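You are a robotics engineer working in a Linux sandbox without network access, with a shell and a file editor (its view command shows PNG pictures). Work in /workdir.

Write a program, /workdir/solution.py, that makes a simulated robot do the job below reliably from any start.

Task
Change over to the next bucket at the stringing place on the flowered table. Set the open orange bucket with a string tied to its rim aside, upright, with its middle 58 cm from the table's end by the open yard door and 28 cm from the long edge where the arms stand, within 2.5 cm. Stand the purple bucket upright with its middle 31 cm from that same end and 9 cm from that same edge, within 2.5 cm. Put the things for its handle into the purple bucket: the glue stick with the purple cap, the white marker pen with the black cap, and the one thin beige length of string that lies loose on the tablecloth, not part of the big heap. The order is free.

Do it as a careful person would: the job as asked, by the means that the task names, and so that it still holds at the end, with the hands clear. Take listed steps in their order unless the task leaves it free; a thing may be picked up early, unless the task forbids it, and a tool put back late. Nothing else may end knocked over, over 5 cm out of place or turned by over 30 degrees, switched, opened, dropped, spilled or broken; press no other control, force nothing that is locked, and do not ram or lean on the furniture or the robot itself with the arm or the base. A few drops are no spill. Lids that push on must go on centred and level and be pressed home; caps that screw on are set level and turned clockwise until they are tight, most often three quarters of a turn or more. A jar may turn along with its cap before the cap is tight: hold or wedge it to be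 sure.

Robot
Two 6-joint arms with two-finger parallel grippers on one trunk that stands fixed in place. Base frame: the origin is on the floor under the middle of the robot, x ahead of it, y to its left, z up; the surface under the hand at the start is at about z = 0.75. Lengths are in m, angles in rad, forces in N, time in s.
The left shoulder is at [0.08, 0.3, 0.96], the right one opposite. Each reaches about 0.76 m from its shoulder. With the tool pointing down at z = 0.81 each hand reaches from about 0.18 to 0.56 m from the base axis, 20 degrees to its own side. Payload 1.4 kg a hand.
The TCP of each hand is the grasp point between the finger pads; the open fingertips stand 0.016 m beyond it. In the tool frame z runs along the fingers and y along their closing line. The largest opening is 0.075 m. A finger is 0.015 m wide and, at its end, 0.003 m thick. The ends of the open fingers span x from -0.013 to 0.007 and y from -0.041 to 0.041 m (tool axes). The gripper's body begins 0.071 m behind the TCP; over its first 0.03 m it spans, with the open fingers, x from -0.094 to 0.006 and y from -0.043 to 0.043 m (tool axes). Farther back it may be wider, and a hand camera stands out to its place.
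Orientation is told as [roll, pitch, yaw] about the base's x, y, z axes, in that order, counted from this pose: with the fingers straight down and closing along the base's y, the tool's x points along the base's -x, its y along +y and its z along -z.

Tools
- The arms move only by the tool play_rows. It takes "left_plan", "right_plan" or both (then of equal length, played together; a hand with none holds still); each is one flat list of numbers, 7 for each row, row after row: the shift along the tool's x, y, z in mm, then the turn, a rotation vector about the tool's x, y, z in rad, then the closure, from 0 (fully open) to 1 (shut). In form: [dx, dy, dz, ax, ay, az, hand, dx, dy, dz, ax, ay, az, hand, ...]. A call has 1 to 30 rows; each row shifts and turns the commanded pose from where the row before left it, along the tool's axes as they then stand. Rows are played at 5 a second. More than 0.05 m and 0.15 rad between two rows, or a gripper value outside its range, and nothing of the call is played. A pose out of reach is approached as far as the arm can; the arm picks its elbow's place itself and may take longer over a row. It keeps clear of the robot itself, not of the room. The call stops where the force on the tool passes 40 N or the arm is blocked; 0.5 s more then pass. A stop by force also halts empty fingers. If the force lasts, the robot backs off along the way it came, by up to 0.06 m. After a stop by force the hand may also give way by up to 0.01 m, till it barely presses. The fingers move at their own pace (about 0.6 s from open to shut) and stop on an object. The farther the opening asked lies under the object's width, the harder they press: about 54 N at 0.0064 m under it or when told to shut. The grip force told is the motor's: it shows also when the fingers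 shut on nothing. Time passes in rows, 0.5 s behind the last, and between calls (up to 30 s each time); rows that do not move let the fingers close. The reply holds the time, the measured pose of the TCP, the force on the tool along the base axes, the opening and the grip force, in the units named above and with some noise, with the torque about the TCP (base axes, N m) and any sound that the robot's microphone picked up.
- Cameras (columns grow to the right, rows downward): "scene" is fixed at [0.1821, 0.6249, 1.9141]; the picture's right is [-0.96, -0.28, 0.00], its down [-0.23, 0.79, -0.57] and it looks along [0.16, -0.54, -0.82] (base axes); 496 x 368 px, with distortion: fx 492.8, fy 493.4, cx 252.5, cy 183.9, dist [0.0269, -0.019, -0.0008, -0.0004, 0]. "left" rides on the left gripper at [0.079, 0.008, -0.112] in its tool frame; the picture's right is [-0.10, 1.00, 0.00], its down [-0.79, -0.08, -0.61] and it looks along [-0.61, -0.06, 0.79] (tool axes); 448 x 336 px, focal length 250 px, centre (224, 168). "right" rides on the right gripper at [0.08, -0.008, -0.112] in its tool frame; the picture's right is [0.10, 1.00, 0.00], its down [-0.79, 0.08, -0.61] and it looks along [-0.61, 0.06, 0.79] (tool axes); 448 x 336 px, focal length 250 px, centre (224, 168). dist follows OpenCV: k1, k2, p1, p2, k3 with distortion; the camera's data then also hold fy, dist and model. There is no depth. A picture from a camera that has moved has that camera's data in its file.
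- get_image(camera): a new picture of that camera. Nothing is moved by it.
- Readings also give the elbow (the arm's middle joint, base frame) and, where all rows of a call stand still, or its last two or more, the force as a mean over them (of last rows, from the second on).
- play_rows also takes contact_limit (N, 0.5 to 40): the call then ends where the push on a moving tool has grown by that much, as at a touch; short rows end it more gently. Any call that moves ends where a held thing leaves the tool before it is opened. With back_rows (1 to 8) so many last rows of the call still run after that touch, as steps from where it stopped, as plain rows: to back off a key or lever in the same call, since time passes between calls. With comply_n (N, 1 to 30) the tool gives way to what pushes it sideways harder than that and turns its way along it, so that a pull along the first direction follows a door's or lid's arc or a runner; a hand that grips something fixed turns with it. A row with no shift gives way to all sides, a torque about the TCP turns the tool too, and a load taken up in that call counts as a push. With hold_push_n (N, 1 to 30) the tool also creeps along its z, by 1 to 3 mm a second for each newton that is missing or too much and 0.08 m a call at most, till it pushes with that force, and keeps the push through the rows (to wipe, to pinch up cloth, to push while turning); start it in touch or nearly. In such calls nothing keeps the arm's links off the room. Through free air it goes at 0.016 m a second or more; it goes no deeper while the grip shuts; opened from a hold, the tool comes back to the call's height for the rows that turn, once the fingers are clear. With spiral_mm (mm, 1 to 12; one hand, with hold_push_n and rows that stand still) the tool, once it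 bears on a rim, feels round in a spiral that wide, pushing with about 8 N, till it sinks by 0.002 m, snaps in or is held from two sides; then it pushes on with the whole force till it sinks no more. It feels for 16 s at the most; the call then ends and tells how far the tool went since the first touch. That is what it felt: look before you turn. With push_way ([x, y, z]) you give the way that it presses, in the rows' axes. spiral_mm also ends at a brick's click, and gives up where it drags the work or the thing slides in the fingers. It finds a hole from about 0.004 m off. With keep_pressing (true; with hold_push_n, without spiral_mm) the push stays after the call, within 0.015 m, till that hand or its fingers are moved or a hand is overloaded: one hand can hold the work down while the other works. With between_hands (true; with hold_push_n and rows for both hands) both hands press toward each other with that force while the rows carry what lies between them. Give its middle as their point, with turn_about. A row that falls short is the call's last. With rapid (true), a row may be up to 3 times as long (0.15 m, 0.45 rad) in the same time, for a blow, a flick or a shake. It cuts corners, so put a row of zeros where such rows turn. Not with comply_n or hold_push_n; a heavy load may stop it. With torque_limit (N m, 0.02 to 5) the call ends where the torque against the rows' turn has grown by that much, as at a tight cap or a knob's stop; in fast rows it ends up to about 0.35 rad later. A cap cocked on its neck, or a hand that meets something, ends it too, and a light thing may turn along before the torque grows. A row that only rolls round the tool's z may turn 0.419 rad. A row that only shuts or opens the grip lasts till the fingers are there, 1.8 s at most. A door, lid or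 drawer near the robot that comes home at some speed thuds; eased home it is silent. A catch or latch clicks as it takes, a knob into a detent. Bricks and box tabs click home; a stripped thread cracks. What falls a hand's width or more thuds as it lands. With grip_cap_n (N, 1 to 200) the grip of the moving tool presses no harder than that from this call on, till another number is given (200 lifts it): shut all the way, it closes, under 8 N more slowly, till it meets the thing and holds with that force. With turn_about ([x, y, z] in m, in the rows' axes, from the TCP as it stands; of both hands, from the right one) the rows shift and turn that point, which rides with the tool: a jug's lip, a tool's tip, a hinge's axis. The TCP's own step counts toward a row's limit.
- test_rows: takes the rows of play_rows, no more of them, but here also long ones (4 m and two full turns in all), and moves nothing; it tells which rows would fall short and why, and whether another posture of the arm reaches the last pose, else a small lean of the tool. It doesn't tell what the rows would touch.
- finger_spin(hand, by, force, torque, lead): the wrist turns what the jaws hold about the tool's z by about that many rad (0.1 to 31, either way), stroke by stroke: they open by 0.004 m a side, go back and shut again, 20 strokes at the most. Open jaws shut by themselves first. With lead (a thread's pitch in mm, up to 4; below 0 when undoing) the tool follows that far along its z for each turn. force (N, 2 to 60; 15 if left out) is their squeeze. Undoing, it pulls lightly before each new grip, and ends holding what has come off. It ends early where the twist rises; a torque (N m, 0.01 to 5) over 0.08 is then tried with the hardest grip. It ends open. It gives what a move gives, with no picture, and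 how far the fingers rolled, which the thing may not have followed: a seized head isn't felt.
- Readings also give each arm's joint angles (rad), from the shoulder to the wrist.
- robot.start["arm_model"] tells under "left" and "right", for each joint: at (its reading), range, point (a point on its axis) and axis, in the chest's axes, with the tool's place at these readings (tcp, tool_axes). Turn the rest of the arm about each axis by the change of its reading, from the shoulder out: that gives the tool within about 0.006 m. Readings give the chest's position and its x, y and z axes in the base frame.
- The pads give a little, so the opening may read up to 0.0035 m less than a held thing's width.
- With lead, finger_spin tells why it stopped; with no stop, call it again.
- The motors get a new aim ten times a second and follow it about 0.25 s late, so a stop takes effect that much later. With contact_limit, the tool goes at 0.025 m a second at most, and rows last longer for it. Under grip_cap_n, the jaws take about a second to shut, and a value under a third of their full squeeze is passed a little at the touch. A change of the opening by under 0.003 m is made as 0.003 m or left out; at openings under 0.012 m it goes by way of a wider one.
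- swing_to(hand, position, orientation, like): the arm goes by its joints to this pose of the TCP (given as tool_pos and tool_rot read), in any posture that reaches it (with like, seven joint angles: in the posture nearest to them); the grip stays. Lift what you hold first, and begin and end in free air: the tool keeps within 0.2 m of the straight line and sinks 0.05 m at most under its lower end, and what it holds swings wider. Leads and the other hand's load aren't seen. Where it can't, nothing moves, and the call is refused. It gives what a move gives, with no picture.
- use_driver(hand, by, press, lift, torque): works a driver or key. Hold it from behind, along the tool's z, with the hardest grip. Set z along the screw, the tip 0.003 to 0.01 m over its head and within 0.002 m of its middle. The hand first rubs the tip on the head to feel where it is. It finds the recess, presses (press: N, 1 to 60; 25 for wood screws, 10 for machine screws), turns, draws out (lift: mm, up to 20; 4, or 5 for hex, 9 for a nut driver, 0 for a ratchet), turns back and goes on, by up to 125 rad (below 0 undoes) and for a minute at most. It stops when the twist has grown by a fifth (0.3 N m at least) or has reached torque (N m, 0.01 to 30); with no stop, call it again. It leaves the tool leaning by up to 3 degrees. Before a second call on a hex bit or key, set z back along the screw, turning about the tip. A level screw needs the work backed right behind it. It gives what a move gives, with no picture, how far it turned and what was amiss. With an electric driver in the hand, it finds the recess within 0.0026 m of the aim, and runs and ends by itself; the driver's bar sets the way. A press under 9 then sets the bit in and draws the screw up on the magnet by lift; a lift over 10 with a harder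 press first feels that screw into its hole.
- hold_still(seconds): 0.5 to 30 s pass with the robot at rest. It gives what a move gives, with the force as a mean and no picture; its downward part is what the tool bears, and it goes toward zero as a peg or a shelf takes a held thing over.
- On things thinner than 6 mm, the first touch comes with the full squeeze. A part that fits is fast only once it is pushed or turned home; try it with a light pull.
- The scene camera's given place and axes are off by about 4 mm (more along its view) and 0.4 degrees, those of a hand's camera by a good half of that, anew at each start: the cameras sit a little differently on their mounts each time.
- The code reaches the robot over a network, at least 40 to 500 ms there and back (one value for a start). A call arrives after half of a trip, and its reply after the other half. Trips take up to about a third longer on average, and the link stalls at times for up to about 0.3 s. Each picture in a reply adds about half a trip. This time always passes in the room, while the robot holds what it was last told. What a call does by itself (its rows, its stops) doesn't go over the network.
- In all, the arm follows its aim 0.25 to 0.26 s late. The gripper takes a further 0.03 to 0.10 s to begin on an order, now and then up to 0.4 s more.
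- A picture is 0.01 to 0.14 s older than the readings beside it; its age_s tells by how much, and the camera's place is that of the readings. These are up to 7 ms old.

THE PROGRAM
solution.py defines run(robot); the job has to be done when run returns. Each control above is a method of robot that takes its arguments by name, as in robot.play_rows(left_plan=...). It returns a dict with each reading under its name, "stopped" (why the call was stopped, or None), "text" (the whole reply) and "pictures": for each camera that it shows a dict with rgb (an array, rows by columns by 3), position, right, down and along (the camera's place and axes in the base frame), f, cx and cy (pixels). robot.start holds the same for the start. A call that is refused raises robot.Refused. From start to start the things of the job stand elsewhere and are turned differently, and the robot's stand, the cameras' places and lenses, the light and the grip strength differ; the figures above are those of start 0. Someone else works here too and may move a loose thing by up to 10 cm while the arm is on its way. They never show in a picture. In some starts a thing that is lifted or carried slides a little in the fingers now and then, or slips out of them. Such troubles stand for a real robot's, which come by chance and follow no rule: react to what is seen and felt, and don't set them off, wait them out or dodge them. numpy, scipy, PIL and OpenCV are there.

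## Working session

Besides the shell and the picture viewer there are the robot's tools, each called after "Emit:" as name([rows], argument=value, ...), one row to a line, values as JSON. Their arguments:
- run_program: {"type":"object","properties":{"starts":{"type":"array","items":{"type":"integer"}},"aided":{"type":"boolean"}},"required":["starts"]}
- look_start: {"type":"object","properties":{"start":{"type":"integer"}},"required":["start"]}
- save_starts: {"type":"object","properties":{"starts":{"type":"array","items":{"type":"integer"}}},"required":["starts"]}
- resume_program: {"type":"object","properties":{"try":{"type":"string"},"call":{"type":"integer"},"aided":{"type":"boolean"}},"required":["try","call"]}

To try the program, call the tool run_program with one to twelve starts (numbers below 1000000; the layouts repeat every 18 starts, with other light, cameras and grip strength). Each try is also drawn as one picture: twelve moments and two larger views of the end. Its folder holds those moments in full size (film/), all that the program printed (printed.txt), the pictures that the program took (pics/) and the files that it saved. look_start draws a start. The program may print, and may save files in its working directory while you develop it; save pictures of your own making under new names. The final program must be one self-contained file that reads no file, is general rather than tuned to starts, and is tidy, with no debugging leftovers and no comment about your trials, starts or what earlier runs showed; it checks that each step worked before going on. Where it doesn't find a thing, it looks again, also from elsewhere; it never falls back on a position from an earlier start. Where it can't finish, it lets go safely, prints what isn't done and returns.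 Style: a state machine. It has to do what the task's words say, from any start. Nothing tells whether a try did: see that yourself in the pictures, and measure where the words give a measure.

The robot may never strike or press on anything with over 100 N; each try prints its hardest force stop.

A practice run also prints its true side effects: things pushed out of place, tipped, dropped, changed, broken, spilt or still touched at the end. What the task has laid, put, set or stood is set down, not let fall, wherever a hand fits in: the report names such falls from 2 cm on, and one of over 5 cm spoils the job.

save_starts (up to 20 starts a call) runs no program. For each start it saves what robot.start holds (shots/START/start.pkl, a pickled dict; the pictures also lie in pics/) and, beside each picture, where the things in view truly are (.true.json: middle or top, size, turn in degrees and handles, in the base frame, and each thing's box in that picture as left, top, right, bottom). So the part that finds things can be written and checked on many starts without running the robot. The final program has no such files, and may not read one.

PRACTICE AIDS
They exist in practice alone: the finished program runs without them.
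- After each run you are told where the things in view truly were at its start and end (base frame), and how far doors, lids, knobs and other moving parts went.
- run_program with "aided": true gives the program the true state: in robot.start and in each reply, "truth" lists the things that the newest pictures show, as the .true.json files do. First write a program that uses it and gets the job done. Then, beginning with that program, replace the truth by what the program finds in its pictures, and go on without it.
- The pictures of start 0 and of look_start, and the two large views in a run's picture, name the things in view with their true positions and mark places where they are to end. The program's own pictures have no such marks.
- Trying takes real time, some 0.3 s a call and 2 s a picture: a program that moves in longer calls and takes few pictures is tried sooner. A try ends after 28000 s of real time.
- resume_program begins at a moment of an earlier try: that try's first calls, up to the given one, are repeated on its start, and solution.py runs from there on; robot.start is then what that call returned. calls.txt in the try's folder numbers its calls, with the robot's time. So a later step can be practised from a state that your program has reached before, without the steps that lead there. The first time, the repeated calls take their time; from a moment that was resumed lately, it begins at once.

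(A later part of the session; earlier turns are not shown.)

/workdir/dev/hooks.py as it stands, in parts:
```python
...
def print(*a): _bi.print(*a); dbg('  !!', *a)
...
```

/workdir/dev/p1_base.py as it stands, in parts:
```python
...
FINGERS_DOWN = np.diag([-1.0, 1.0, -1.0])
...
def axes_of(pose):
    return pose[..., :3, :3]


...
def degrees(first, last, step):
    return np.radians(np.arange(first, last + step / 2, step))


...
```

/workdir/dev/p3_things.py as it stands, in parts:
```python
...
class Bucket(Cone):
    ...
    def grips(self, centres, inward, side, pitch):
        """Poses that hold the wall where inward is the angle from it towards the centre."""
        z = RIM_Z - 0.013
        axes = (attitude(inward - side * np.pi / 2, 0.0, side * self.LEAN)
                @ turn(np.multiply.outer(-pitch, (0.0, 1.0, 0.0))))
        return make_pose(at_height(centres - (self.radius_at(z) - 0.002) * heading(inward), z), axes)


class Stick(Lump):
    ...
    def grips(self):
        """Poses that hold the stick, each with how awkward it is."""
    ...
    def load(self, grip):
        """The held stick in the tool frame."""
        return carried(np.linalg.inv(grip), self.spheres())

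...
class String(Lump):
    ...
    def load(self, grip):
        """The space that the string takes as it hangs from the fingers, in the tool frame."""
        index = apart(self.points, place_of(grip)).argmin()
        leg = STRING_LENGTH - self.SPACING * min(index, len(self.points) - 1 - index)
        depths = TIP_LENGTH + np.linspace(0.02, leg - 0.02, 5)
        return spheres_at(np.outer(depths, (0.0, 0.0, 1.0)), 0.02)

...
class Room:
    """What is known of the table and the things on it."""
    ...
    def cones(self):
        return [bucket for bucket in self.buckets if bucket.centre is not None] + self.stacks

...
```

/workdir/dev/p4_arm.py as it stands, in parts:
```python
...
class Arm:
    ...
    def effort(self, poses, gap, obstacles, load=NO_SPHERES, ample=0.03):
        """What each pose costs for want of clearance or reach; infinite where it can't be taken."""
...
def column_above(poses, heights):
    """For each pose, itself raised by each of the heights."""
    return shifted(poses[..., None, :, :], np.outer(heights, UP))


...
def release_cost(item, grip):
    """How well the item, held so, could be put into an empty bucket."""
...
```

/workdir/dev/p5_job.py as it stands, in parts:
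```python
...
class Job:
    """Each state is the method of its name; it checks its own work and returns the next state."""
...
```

View /workdir/runs/008_start7/film.png

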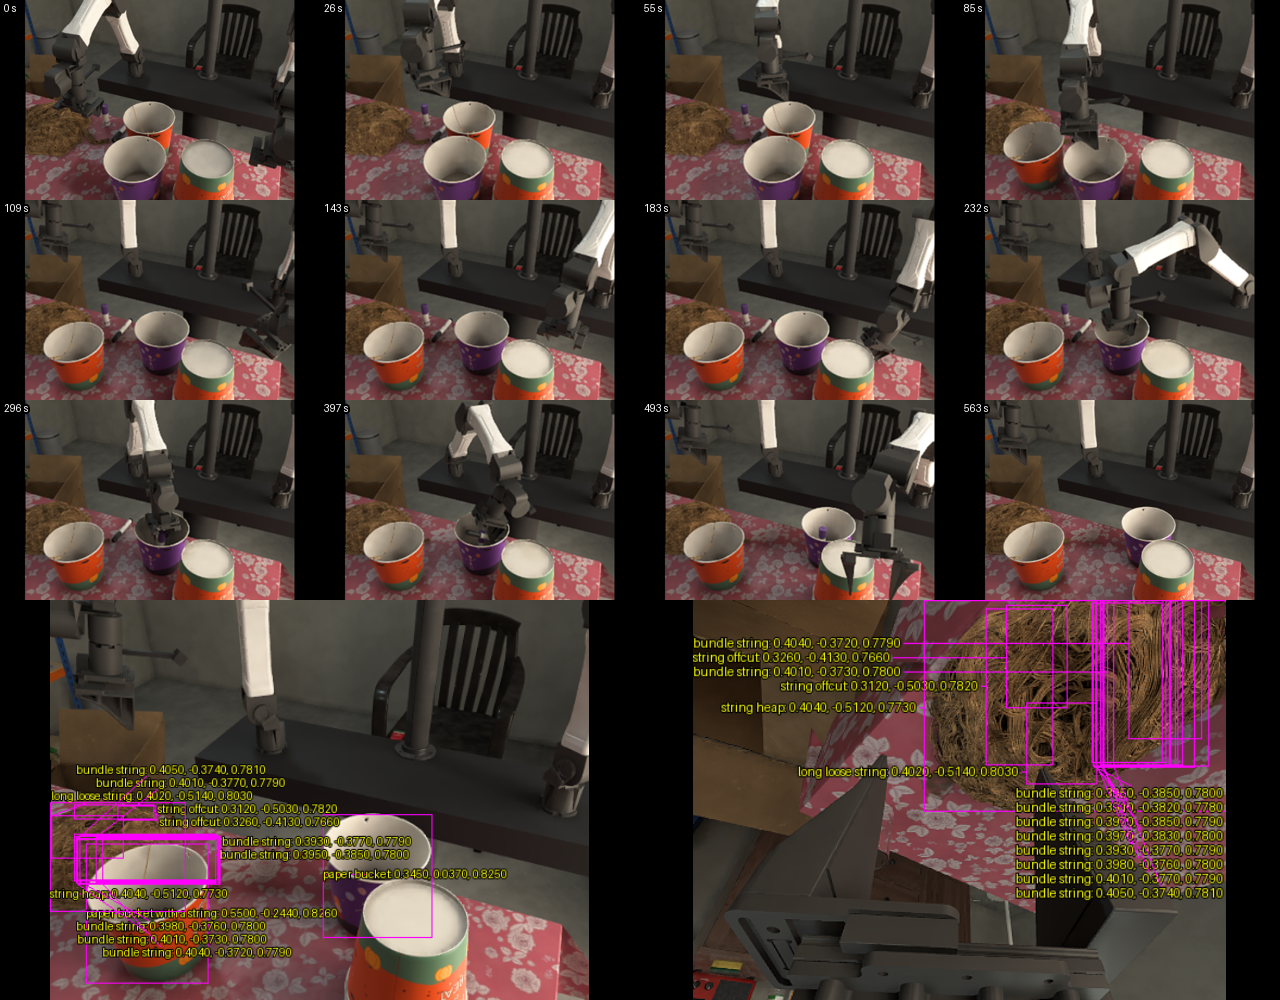

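```bash
cd /workdir; grep -n "" runs/008_start7/dbg.txt | sed -n 175,260p | sed 's/ P\[50[0-9],13[0-9],8[0-9]*\]t180//g; s/ (right hand).*got//' | cut -c1-200; sed -n 1,39p runs/008_start7/dbg.txt | grep -v pic | cut -c1-200; cat dev/exp2.py | head -50
```

```text
175:  pic 31 right O[550,-244,826]t0 P[399,-31,825]t0 G[376,-43,808]t4 M[405,-28,976]t29 S[376,-22,759]tNone
176:   at [385, -6, 972] [-54.4, 24.1, 7.1] err [-4, 1, 3] [-2.1, -1.1, 2.9]  mount [-2, -1, 1]
177:  pic 32 right O[550,-244,826]t0 P[399,-31,825]t0 G[376,-43,808]t4 M[411,-34,986]t51 S[376,-22,759]tNone
178:   at [387, -47, 972] [37.8, 46.8, -0.1] err [-4, 1, 3] [-2.1, -1.1, 2.9] NOREG mount [-2, -1, 1]
179:   plan 8.62 right ([377, -45, 968], [38.8, 45.0, -0.0]) ([405, -22, 839], [38.8, 45.0, -0.0])
180:   gap 0.0155
181:  !! CARRY_ITEM: the purple bucket does not stay in its place
182:RECOVER marker pen t 347.0
183:    O[546,-238,750] P[392,-26,750] S[316,203,750] G[373,-47,811] M[318,-227,759] cpu 0.0
184:CARRY_ITEM marker pen t 348.8
185:  pic 33 right O[550,-244,826]t0 P[399,-31,825]t0 G[376,-43,808]t4 M[405,-29,976]t29 S[376,-22,759]tNone
186:   at [385, -6, 972] [-54.3, 24.0, 7.5] err [-5, 2, 3] [-2.1, -1.1, 2.9]  mount [-2, -1, 1]
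187:  pic 34 right O[550,-244,826]t0 P[399,-31,825]t0 G[376,-43,808]t4 M[411,-34,987]t51 S[376,-22,759]tNone
188:   at [387, -46, 973] [37.8, 46.8, 0.1] err [-5, 2, 3] [-2.1, -1.1, 2.9] NOREG mount [-2, -1, 1]
189:  pic 35 right O[550,-244,826]t0 P[399,-31,825]t0 G[376,-43,808]t4 M[406,-27,971]t25 S[376,-22,759]tNone
190:   at [386, -2, 970] [-53.2, 18.9, 7.3] err [-4, 2, 2] [-2.2, -1.0, 3.1]  mount [-2, -1, 1]
191:   plan 7.66 right ([374, -1, 959], [-51.8, 19.7, 4.2]) ([371, 4, 830], [-50.3, 20.0, 0.0])
192:   gap 0.0155
193:  !! CARRY_ITEM: the purple bucket does not stay in its place
194:RECOVER marker pen t 368.1
195:    O[578,162,750] P[395,-29,750] S[316,203,750] G[373,-47,811] M[318,-227,759] cpu 0.0
196:CARRY_ITEM marker pen t 370.1
197:  pic 36 right O[550,-244,826]t0 P[399,-31,825]t0 G[376,-43,808]t4 M[410,-36,975]t52 S[376,-22,759]tNone
198:   at [386, -47, 960] [37.8, 47.0, 0.0] err [-4, 2, 2] [-2.2, -1.0, 3.1] NOREG mount [-2, -1, 1]
199:  pic 37 right O[550,-244,826]t0 P[399,-31,825]t0 G[376,-43,808]t4 M[402,-28,960]t25 S[376,-22,759]tNone
200:   at [382, -4, 958] [-53.1, 19.2, 7.2] err [-4, 3, 2] [-2.2, -0.9, 3.1]  mount [-2, -1, 1]
201:   plan 8.28 right ([377, -5, 961], [-52.8, 24.7, 4.4]) ([374, 0, 832], [-50.9, 25.0, 0.0])
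202:   gap 0.0155
203:STOW_ITEM marker pen t 384.6
204:  stop: stopped in row 2 5.0
205:   feel 3 at [376, 4, 835] F [0.4, 0.0, 2.1]
206:CHECK_ITEM marker pen t 402.7
207:  pic 38 right O[550,-244,826]t0 P[399,-28,825]t0 G[376,-41,808]t4 M[398,-30,779]t50 S[374,-18,759]tNone
208:   at [408, -54, 950] [-74.9, -15.7, 2.9] err [-3, 5, 1] [-1.9, -1.6, 3.0]  mount [-2, -1, 1]
209:CHOOSE marker pen t 407.6
210:REACH_BUCKET orange bucket t 407.6
211:    O[578,162,750] P[398,-24,750] S[316,203,750] G[373,-47,811] M[394,-19,843] cpu 0.4
212:  !! REACH_BUCKET: there is no clear way for the orange bucket
213:RECOVER orange bucket t 407.6
214:  pic 39 left O[550,-244,826]t0 P[399,-28,825]t0 G[376,-41,808]t4 M[398,-30,779]t50 S[374,-18,759]tNone P[752,250,840]t180
215:   at [545, 265, 975] [-74.0, 34.9, -0.4] err [-3, 6, 2] [0.1, -0.0, -0.1] NOREG mount [1, 2, -9]
216:    O[787,244,750] P[398,-24,750] S[316,203,750] G[373,-47,811] M[394,-19,843] cpu 0.6
217:CHOOSE orange bucket t 423.9
218:REACH_BUCKET purple bucket t 423.9
219:  pic 40 left O[550,-244,826]t0 P[399,-28,825]t0 G[376,-41,808]t4 M[398,-30,779]t50 S[374,-18,759]tNone
220:   at [341, 33, 945] [-133.4, 1.3, 10.4] err [-3, 6, 2] [0.1, -0.0, -0.1] NOREG mount [1, 2, -9]
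221:    O[787,244,750] P[398,-20,750] S[316,203,750] G[373,-47,811] M[394,-19,843] cpu 0.8
222:   plan 0.24 left ([339, 36, 887], [-133.5, -0.0, 11.0]) ([277, 91, 887], [-134.0, -0.0, 11.0])
223:GRIP_BUCKET purple bucket t 430.0
224:  stop: stopped in row 3 (left hand): the force on the tool changed by as much as was asked; the commanded pose now lies on the row's line, as far along as the tool got 5.0
225:   feel 6 at [340, 35, 893] F [0.7, 0.2, 1.5]
226:   gap 0.0031
227:CARRY_BUCKET purple bucket t 437.7
228:   gap 0.0031
229:SET_BUCKET_DOWN purple bucket t 442.0
230:  stop: stopped in row 5 (left hand): the force on the tool changed by as much as was asked; the commanded pose now lies on the row's line, as far along as the tool got 5.0
231:   feel -1 at [279, 87, 886] F [-0.9, 2.1, 0.1]
232:  pic 41 left O[550,-244,826]t0 P[332,18,825]t0 G[305,-2,807]t0 M[325,14,782]t51 S[307,29,760]tNone
233:   at [276, 89, 942] [-134.3, 0.4, 10.2] err [-4, 4, 2] [-0.1, -0.1, -0.6]  mount [1, 2, -9]
234:    O[787,244,750] P[330,24,750] S[316,203,750] G[373,-47,811] M[394,-19,843] cpu 0.6
235:CHOOSE purple bucket t 448.7
236:REACH_BUCKET orange bucket t 448.7
237:    O[787,244,750] P[330,24,750] S[316,203,750] G[373,-47,811] M[394,-19,843] cpu 0.3
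238:  !! REACH_BUCKET: there is no clear way for the orange bucket
239:RECOVER orange bucket t 448.7
240:  pic 42 left O[550,-244,826]t0 P[332,18,825]t0 G[305,-2,807]t0 M[325,14,782]t51 S[307,29,760]tNone P[752,250,840]t180
241:   at [588, 182, 991] [14.3, 44.0, -0.2] err [-4, 4, 2] [-0.1, -0.1, -0.6] NOREG mount [1, 2, -9]
242:    O[815,276,750] P[330,24,750] S[316,203,750] G[373,-47,811] M[394,-19,843] cpu 0.5
243:CHOOSE orange bucket t 463.8
244:REACH_BUCKET purple bucket t 463.8
245:  pic 43 left O[550,-244,826]t0 P[332,18,825]t0 G[305,-2,807]t0 M[325,14,782]t51 S[307,29,760]tNone
246:   at [276, 84, 948] [44.5, -0.5, -11.2] err [-4, 4, 2] [-0.1, -0.1, -0.6] NOREG mount [1, 2, -9]
247:    O[815,276,750] P[328,20,750] S[316,203,750] G[373,-47,811] M[394,-19,843] cpu 0.8
248:   plan 0.24 left ([272, 79, 887], [43.8, -0.0, -11.0]) ([277, 91, 887], [46.0, 0.0, -11.0])
249:GRIP_BUCKET purple bucket t 469.0
250:   feel -2 at [270, 77, 885] F [-0.2, 0.6, 2.8]
251:   gap 0.0031
252:CARRY_BUCKET purple bucket t 476.0
253:   gap 0.0031
254:SET_BUCKET_DOWN purple bucket t 479.1
255:  stop: stopped in row 6 (left hand): the force on the tool changed by as much as was asked; the commanded pose now lies on the row's line, as far along as the tool got 5.0
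256:   feel -1 at [280, 90, 886] F [-1.6, 0.7, -1.3]
257:  pic 44 left O[550,-244,826]t0 P[347,39,825]t0 G[330,15,807]t0 M[351,40,780]t44 S[331,48,760]tNone
258:   at [276, 92, 941] [46.0, -0.8, -10.0] err [-4, 4, 2] [-0.1, -0.1, -0.6] NOREG mount [1, 2, -9]
259:    O[815,276,750] P[345,42,750] S[316,203,750] G[373,-47,811] M[394,-19,843] cpu 0.6
260:CHOOSE purple bucket t 485.3
SURVEY  t 0.0
   at [377, -331, 1000] [67.4, -0.9, -1.5] err [-1, 0, 5] [-1.5, -0.6, 3.1]  mount [-2, -1, 0]
   at [388, -131, 995] [-70.0, 0.2, 0.2] err [-2, 0, 3] [-1.7, -0.6, 3.1]  mount [-2, -1, 0]
   at [429, 220, 997] [25.4, 3.5, -2.8] err [0, 0, 0] [0.0, 0.0, 0.0] NOREG mount [2, 2, -10]
   at [369, 211, 995] [84.5, -0.2, 0.9] err [-1, 1, 2] [-0.1, 0.5, -0.1]  mount [2, 2, -9]
   corner [245, 344, 750] 0.0 stacks [[507, 136, 750]] heap 40
    O[365,-88,750] P[539,-48,750] S[323,209,750] G[304,-306,798] M[318,-227,759] cpu 8.1
CHOOSE  t 40.6
REACH_BUCKET orange bucket t 40.6
   at [299, -134, 948] [-55.2, 0.6, 11.1] err [-2, 0, 3] [-2.0, -1.1, 2.7]  mount [-2, -1, 0]
    O[364,-87,750] P[538,-46,750] S[323,209,750] G[304,-306,798] M[318,-227,759] cpu 3.2
   plan 0.24 right ([297, -134, 887], [-55.0, -0.0, 11.0]) ([464, -246, 887], [-82.4, -0.0, 11.0])
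GRIP_BUCKET orange bucket t 53.2
   feel -4 at [298, -134, 883] F [-0.3, -0.8, 1.2]
   gap 0.0031
CARRY_BUCKET orange bucket t 62.1
   gap 0.0031
SET_BUCKET_DOWN orange bucket t 67.9
  stop: stopped in row 6 (right hand): the force on the tool changed by as much as was asked; the commanded pose now lies on the row's line, as far along as the tool got 5.0
   feel 1 at [470, -247, 888] F [-0.3, -0.7, -0.4]
   at [462, -247, 938] [-82.7, -0.3, 10.9] err [-6, 1, 2] [-1.9, -0.6, 2.8]  mount [-2, -1, 0]
    O[548,-241,750] P[538,-46,750] S[323,209,750] G[304,-306,798] M[318,-227,759] cpu 0.7
CHOOSE orange bucket t 74.7
REACH_BUCKET purple bucket t 74.7
   at [471, -85, 950] [-62.4, 0.5, 13.3] err [-3, 2, 2] [-2.1, -1.0, 2.6]  mount [-2, -1, 0]
    O[548,-241,750] P[539,-44,750] S[323,209,750] G[304,-306,798] M[318,-227,759] cpu 1.6
   plan 0.24 right ([467, -82, 887], [-61.9, -0.0, 11.0]) ([283, -28, 887], [-39.4, -0.0, 11.0])
GRIP_BUCKET purple bucket t 77.7
  stop: stopped in row 3 (right hand): the force on the tool changed by as much as was asked; the commanded pose now lies on the row's line, as far along as the tool got 5.0
   feel 5 at [473, -81, 892] F [-1.9, -0.3, 2.3]
   gap 0.0031
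def run(robot):
    b=Bot(robot)
    pb=b.thing('paper bucket')[0]['centre']; ex,ey=pb[0]-0.29,pb[1]+0.39
    ob=b.thing('paper bucket with a string')[0]['centre']; gl=b.thing('glue stick')[0]['centre']
    def T(u,v,z): return np.array([ex+u,ey-v,z])
    def tr(*n):
        for t in b.truth:
            if t['name'] in n: print('   T',t['name'],t['centre'],t.get('tilt'),t.get('yaw'),t.get('foot_top_z'),t.get('corners'))
    for h in ('left','right'):
        p,R=b.pose(h); b.move(h,p+[0,0,0.11],att(0,10))
    def wall(c,z):
        d=np.array([c[0]-0.06,c[1]+0.3]); a=np.degrees(np.arctan2(d[1],d[0])); d/=np.linalg.norm(d)
        r=0.083-(0.9-z)*0.15
        return np.array([c[0]-d[0]*r,c[1]-d[1]*r,z]),att(a-90,0,8.7)
    up=np.array([0,0,1.])
    for c,g,via in((ob,T(.28,.58,0),None),(pb,T(.09,.31,0),T(.15,.42,0))):
        p,R=wall(c,0.888)
        b.move('right',p+0.06*up,R,grip=0.3); b.pic('right')
        b.move('right',p,R,step=0.015); b.pic('right')
        b.hand('right',1,4); b.pic('right'); b.pic('scene'); tr('paper bucket','paper bucket with a string')
        b.move('right',p+0.03*up,R,step=0.01); b.pic('right'); b.pic('scene'); tr('paper bucket','paper bucket with a string')
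        if via is not None:
            p,R=wall(via,0.888); b.move('right',p+0.03*up,R,step=0.02)
        p,R=wall(g,0.888); b.move('right',p+0.03*up,R,step=0.02); b.pic('scene'); tr('paper bucket','paper bucket with a string')
        b.move('right',p,R,step=0.01); b.pic('scene'); tr('paper bucket','paper bucket with a string')
        b.hand('right',0.5,3); b.move('right',p+0.06*up,R,step=0.02); b.pic('right'); b.pic('scene'); tr('paper bucket','paper bucket with a string')
    # string
    s=T(.087,.128,0.75)
    R=att(0,8)
    b.move('left',s+0.1*up,R,grip=0.5); b.pic('left')
    b.move('left',s+0.035*up,R); b.pic('left')
    b.move('left',s+0.0*up,R,step=0.005,contact_limit=6); b.pic('left')
    b.hand('left',1,4); b.pic('left')
    p,_=b.pose('left'); b.move('left',p+0.05*up,R); b.pic('left'); tr('stray string')
    b.move('left',p+0.15*up,R); b.pic('left'); b.pic('scene'); tr('stray string')
    b.move('right',[0.3,-0.3,1.0],att(0,10))
    g=T(.09-.035,.31,1.02)
    b.move('left',[p[0],p[1],1.02],att(0,15)); b.move('left',g,att(0,15)); b.pic('left'); b.pic('scene'); tr('stray string')
    b.move('left',[g[0],g[1],0.85],att(0,10),step=0.015); b.pic('left'); tr('stray string')
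    b.hand('left',0.75,3); b.pic('left'); tr('stray string')
    b.move('left',g,att(0,15)); b.pic('left'); b.pic('scene'); tr('stray string','paper bucket')
    b.save()
```

```bash
cd /workdir; cat tmp/lib.py; cat > tmp/t_marker.py <<'E'
exec(open('/workdir/tmp/lib.py').read())
m=Room().marker; m.centre=np.array([0.32,-0.23,0.759]); m.axis=np.array([1.,0,0])
poses,c=m.grips()
rc=np.array([release_cost(m,p) for p in poses]).reshape(2,7,7)
np.set_printoptions(linewidth=150,precision=1,suppress=True)
print(rc[0])
E
python tmp/t_marker.py; sed -n 1,8p runs/008_start7/calls.txt | cut -c1-200
```

```text
import sys,time,pickle,glob,json; sys.path.insert(0,'tmp')
for f in('p1_base','p2_pictures','p3_things','p4_arm','p5_job'):
    try: exec(open(f'/workdir/dev/{f}.py').read())
    except FileNotFoundError: pass
C0=(0,0,4.8)
def rp(st,h): return make_pose(st[h+'_tool_pos'],Rotation.from_euler('xyz',st[h+'_tool_rot']).as_matrix()@FINGERS_DOWN)
def old_log(d):
    L=pickle.load(open('runs/'+d+'/log.pkl','rb')); cm=ClothMap()
    for e in L['log'][::-1]:
        if e['cam']=='scene': cm.add(Picture(e['pic'],C0),np.zeros(e['pic']['rgb'].shape[:2],bool)); break
    M={h:Mount(np.linalg.inv(rp(L['start'],h))@Picture(L['start']['pictures'][h],C0).camera) for h in('left','right')}
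    err={h:np.zeros(6) for h in M}
    for e in L['log']:
        h=e['cam']; p=Picture(e['pic'],C0)
        if h!='scene':
            read=p.camera@np.linalg.inv(M[h].given); gap=e['state'][h+'_finger_gap']
            if gap>0.07: M[h].learn(p,gap)
            M[h].mask_hand(p,gap)
            T=cm.locate(p,nudged(read,err[h]),np.repeat((0.004,0.015) if err[h].any() else (0.012,0.06),3),M[h].pose)
            if T is not None: err[h]=difference(read,T)
            p.camera=nudged(read,err[h])@M[h].pose
        yield e,p
[[3.  3.9 3.9 2.3 1.5 0.8 0.7]
 [2.6 3.  2.4 2.4 2.4 2.  1. ]
 [2.1 2.6 3.5 3.5 2.4 3.  2. ]
 [1.7 2.3 3.  3.8 4.6 3.3 3.2]
 [1.1 1.7 2.5 3.5 5.1 5.9 4.6]
 [1.  1.2 2.2 3.3 4.5 6.5 6.5]
 [1.  1.1 1.9 3.3 4.5 5.7 6. ]]
1 1.5 s play_rows
2 4.1 s play_rows
3 5.5 s play_rows
4 8.1 s play_rows
5 8.1 s get_image
6 16.3 s play_rows
7 17.4 s play_rows
8 17.5 s get_image
```

```bash
cd /workdir; cat >> tmp/lib.py <<'E'
class Fake:
    class Refused(Exception): pass
    def __init__(s,start): s.start=start
def job_for(n=7):
    st=pickle.load(open(f'/workdir/shots/{n}/start.pkl','rb'))
    return Job(Fake(st))
def mm(v): return '-' if v is None else np.round(np.asarray(v)*1000).astype(int).tolist()
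def att_of(P): return np.round(np.degrees(Rotation.from_matrix(axes_of(P)@FINGERS_DOWN).as_euler('xyz')[::-1]*(1,-1,1)),1).tolist()
E
cat > tmp/t_marker.py <<'E'
exec(open('/workdir/tmp/lib.py').read())
np.set_printoptions(linewidth=170,precision=1,suppress=True)
j=job_for(7); r=j.room; m=r.marker; m.axis=np.array([1.,0,0])
for ex,ey in((.2,.39),(.25,.34),(.3,.39),(.3,.44)):
    m.centre=np.array([ex+.07,ey-.57,0.759]); poses,c=m.grips()
    col=column_above(poses,(0,.04,.08,.12))
    r.purple.centre=np.array([ex+.09,ey-.31,.75])
    out=[]
    for o in(None,(.28,.58),(.30,.68)):
        r.orange.centre=None if o is None else np.array([ex+o[0],ey-o[1],.75])
        e=np.minimum(*[a.effort(col,m.GAP,r.cones()).max(-1).reshape(2,7,7)[0] for a in j.arms]); out.append(e)
    print(ex,ey); print(np.hstack([out[0],np.full((7,1),-1),out[1],np.full((7,1),-1),out[2]]))
E
python tmp/t_marker.py
```

```text
0.2 0.39
[[ 0.   0.3  1.7  inf  inf  inf  inf -1.   inf  2.   1.7  inf  inf  inf  inf -1.   0.   0.3  1.7  inf  inf  inf  inf]
 [ 0.   0.1  1.7  inf  inf  inf  inf -1.   inf  inf  1.7  inf  inf  inf  inf -1.   0.   0.1  1.7  inf  inf  inf  inf]
 [ 0.   0.   1.3  inf  inf  inf  inf -1.   inf  inf  2.2  inf  inf  inf  inf -1.   0.   0.   1.3  inf  inf  inf  inf]
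 [ 0.1  0.   0.3  inf  inf  inf  inf -1.   inf  inf  inf  inf  inf  inf  inf -1.   0.1  0.   0.3  inf  inf  inf  inf]
 [ 0.2  0.   0.   2.1  inf  inf  inf -1.   inf  inf  inf  2.1  inf  inf  inf -1.   0.6  0.   0.   2.1  inf  inf  inf]
 [ 0.3  0.   0.   0.2  3.1  inf  inf -1.   inf  inf  inf  2.6  3.1  inf  inf -1.   1.4  0.5  0.   0.2  3.1  inf  inf]
 [ 0.5  0.   0.   0.   0.4  2.7  inf -1.   inf  inf  inf  inf  2.4  2.7  inf -1.   2.7  1.4  0.7  0.   0.4  2.7  inf]]
0.25 0.34
[[ 0.1  0.   0.3  inf  inf  inf  inf -1.   inf  inf  0.3  inf  inf  inf  inf -1.   0.1  0.   0.3  inf  inf  inf  inf]
 [ 0.1  0.   0.   2.1  inf  inf  inf -1.   inf  inf  0.8  2.1  inf  inf  inf -1.   0.1  0.   0.   2.1  inf  inf  inf]
 [ 0.2  0.   0.   0.2  inf  inf  inf -1.   inf  inf  inf  0.2  inf  inf  inf -1.   0.2  0.   0.   0.2  inf  inf  inf]
 [ 0.4  0.   0.   0.   0.5  2.8  inf -1.   inf  inf  inf  0.3  0.5  2.8  inf -1.   0.6  0.   0.   0.   0.5  2.8  inf]
 [ 0.7  0.   0.   0.   0.   0.3  1.7 -1.   inf  inf  inf  1.6  0.   0.3  1.7 -1.   1.7  0.5  0.   0.   0.   0.3  1.7]
 [ inf  0.1  0.   0.   0.   0.   0.  -1.   inf  inf  inf  3.   0.2  0.   0.  -1.   inf  1.6  0.   0.   0.   0.   0. ]
 [ inf  0.1  0.   0.   0.   0.   0.  -1.   inf  inf  inf  inf  2.4  0.5  0.  -1.   inf  3.   0.7  0.   0.   0.   0. ]]
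0.3 0.39
[[ 0.5  0.   0.   0.   0.5  3.   inf -1.   inf  2.7  0.   0.   0.5  3.   inf -1.   0.5  0.   0.   0.   0.5  3.   inf]
 [ 0.8  0.   0.   0.   0.   0.4  1.8 -1.   inf  inf  0.5  0.   0.   0.4  1.8 -1.   0.8  0.   0.   0.   0.   0.4  1.8]
 [ inf  0.1  0.   0.   0.   0.   0.  -1.   inf  inf  2.9  0.   0.   0.   0.  -1.   inf  0.1  0.   0.   0.   0.   0. ]
 [ inf  0.2  0.   0.   0.   0.   0.  -1.   inf  inf  inf  0.2  0.   0.   0.  -1.   inf  0.2  0.   0.   0.   0.   0. ]
 [ inf  0.4  0.   0.   0.   0.   0.  -1.   inf  inf  inf  1.3  0.   0.   0.  -1.   inf  0.4  0.   0.   0.   0.   0. ]
 [ inf  0.8  0.   0.   0.   0.   0.  -1.   inf  inf  inf  2.8  0.2  0.   0.  -1.   inf  0.9  0.   0.   0.   0.   0. ]
 [ inf  inf  0.   0.   0.   0.   0.  -1.   inf  inf  inf  inf  2.4  0.5  0.  -1.   inf  inf  0.7  0.   0.   0.   0. ]]
0.3 0.44
[[ 0.7  0.   0.   0.   0.5  3.   inf -1.   inf  2.   0.   0.   0.5  3.   inf -1.   0.7  0.   0.   0.   0.5  3.   inf]
 [ inf  0.1  0.   0.   0.   0.4  1.8 -1.   inf  inf  0.2  0.   0.   0.4  1.8 -1.   inf  0.1  0.   0.   0.   0.4  1.8]
 [ inf  0.2  0.   0.   0.   0.   0.  -1.   inf  inf  2.2  0.   0.   0.   0.  -1.   inf  0.2  0.   0.   0.   0.   0. ]
 [ inf  0.4  0.   0.   0.   0.   0.  -1.   inf  inf  inf  0.   0.   0.   0.  -1.   inf  0.4  0.   0.   0.   0.   0. ]
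 [ inf  0.7  0.   0.   0.   0.   0.  -1.   inf  inf  inf  1.   0.   0.   0.  -1.   inf  0.7  0.   0.   0.   0.   0. ]
 [ inf  inf  0.   0.   0.   0.   0.  -1.   inf  inf  inf  2.5  0.2  0.   0.  -1.   inf  inf  0.   0.   0.   0.   0. ]
 [ inf  inf  0.1  0.   0.   0.   0.  -1.   inf  inf  inf  inf  2.4  0.5  0.  -1.   inf  inf  0.7  0.   0.   0.   0. ]]
```

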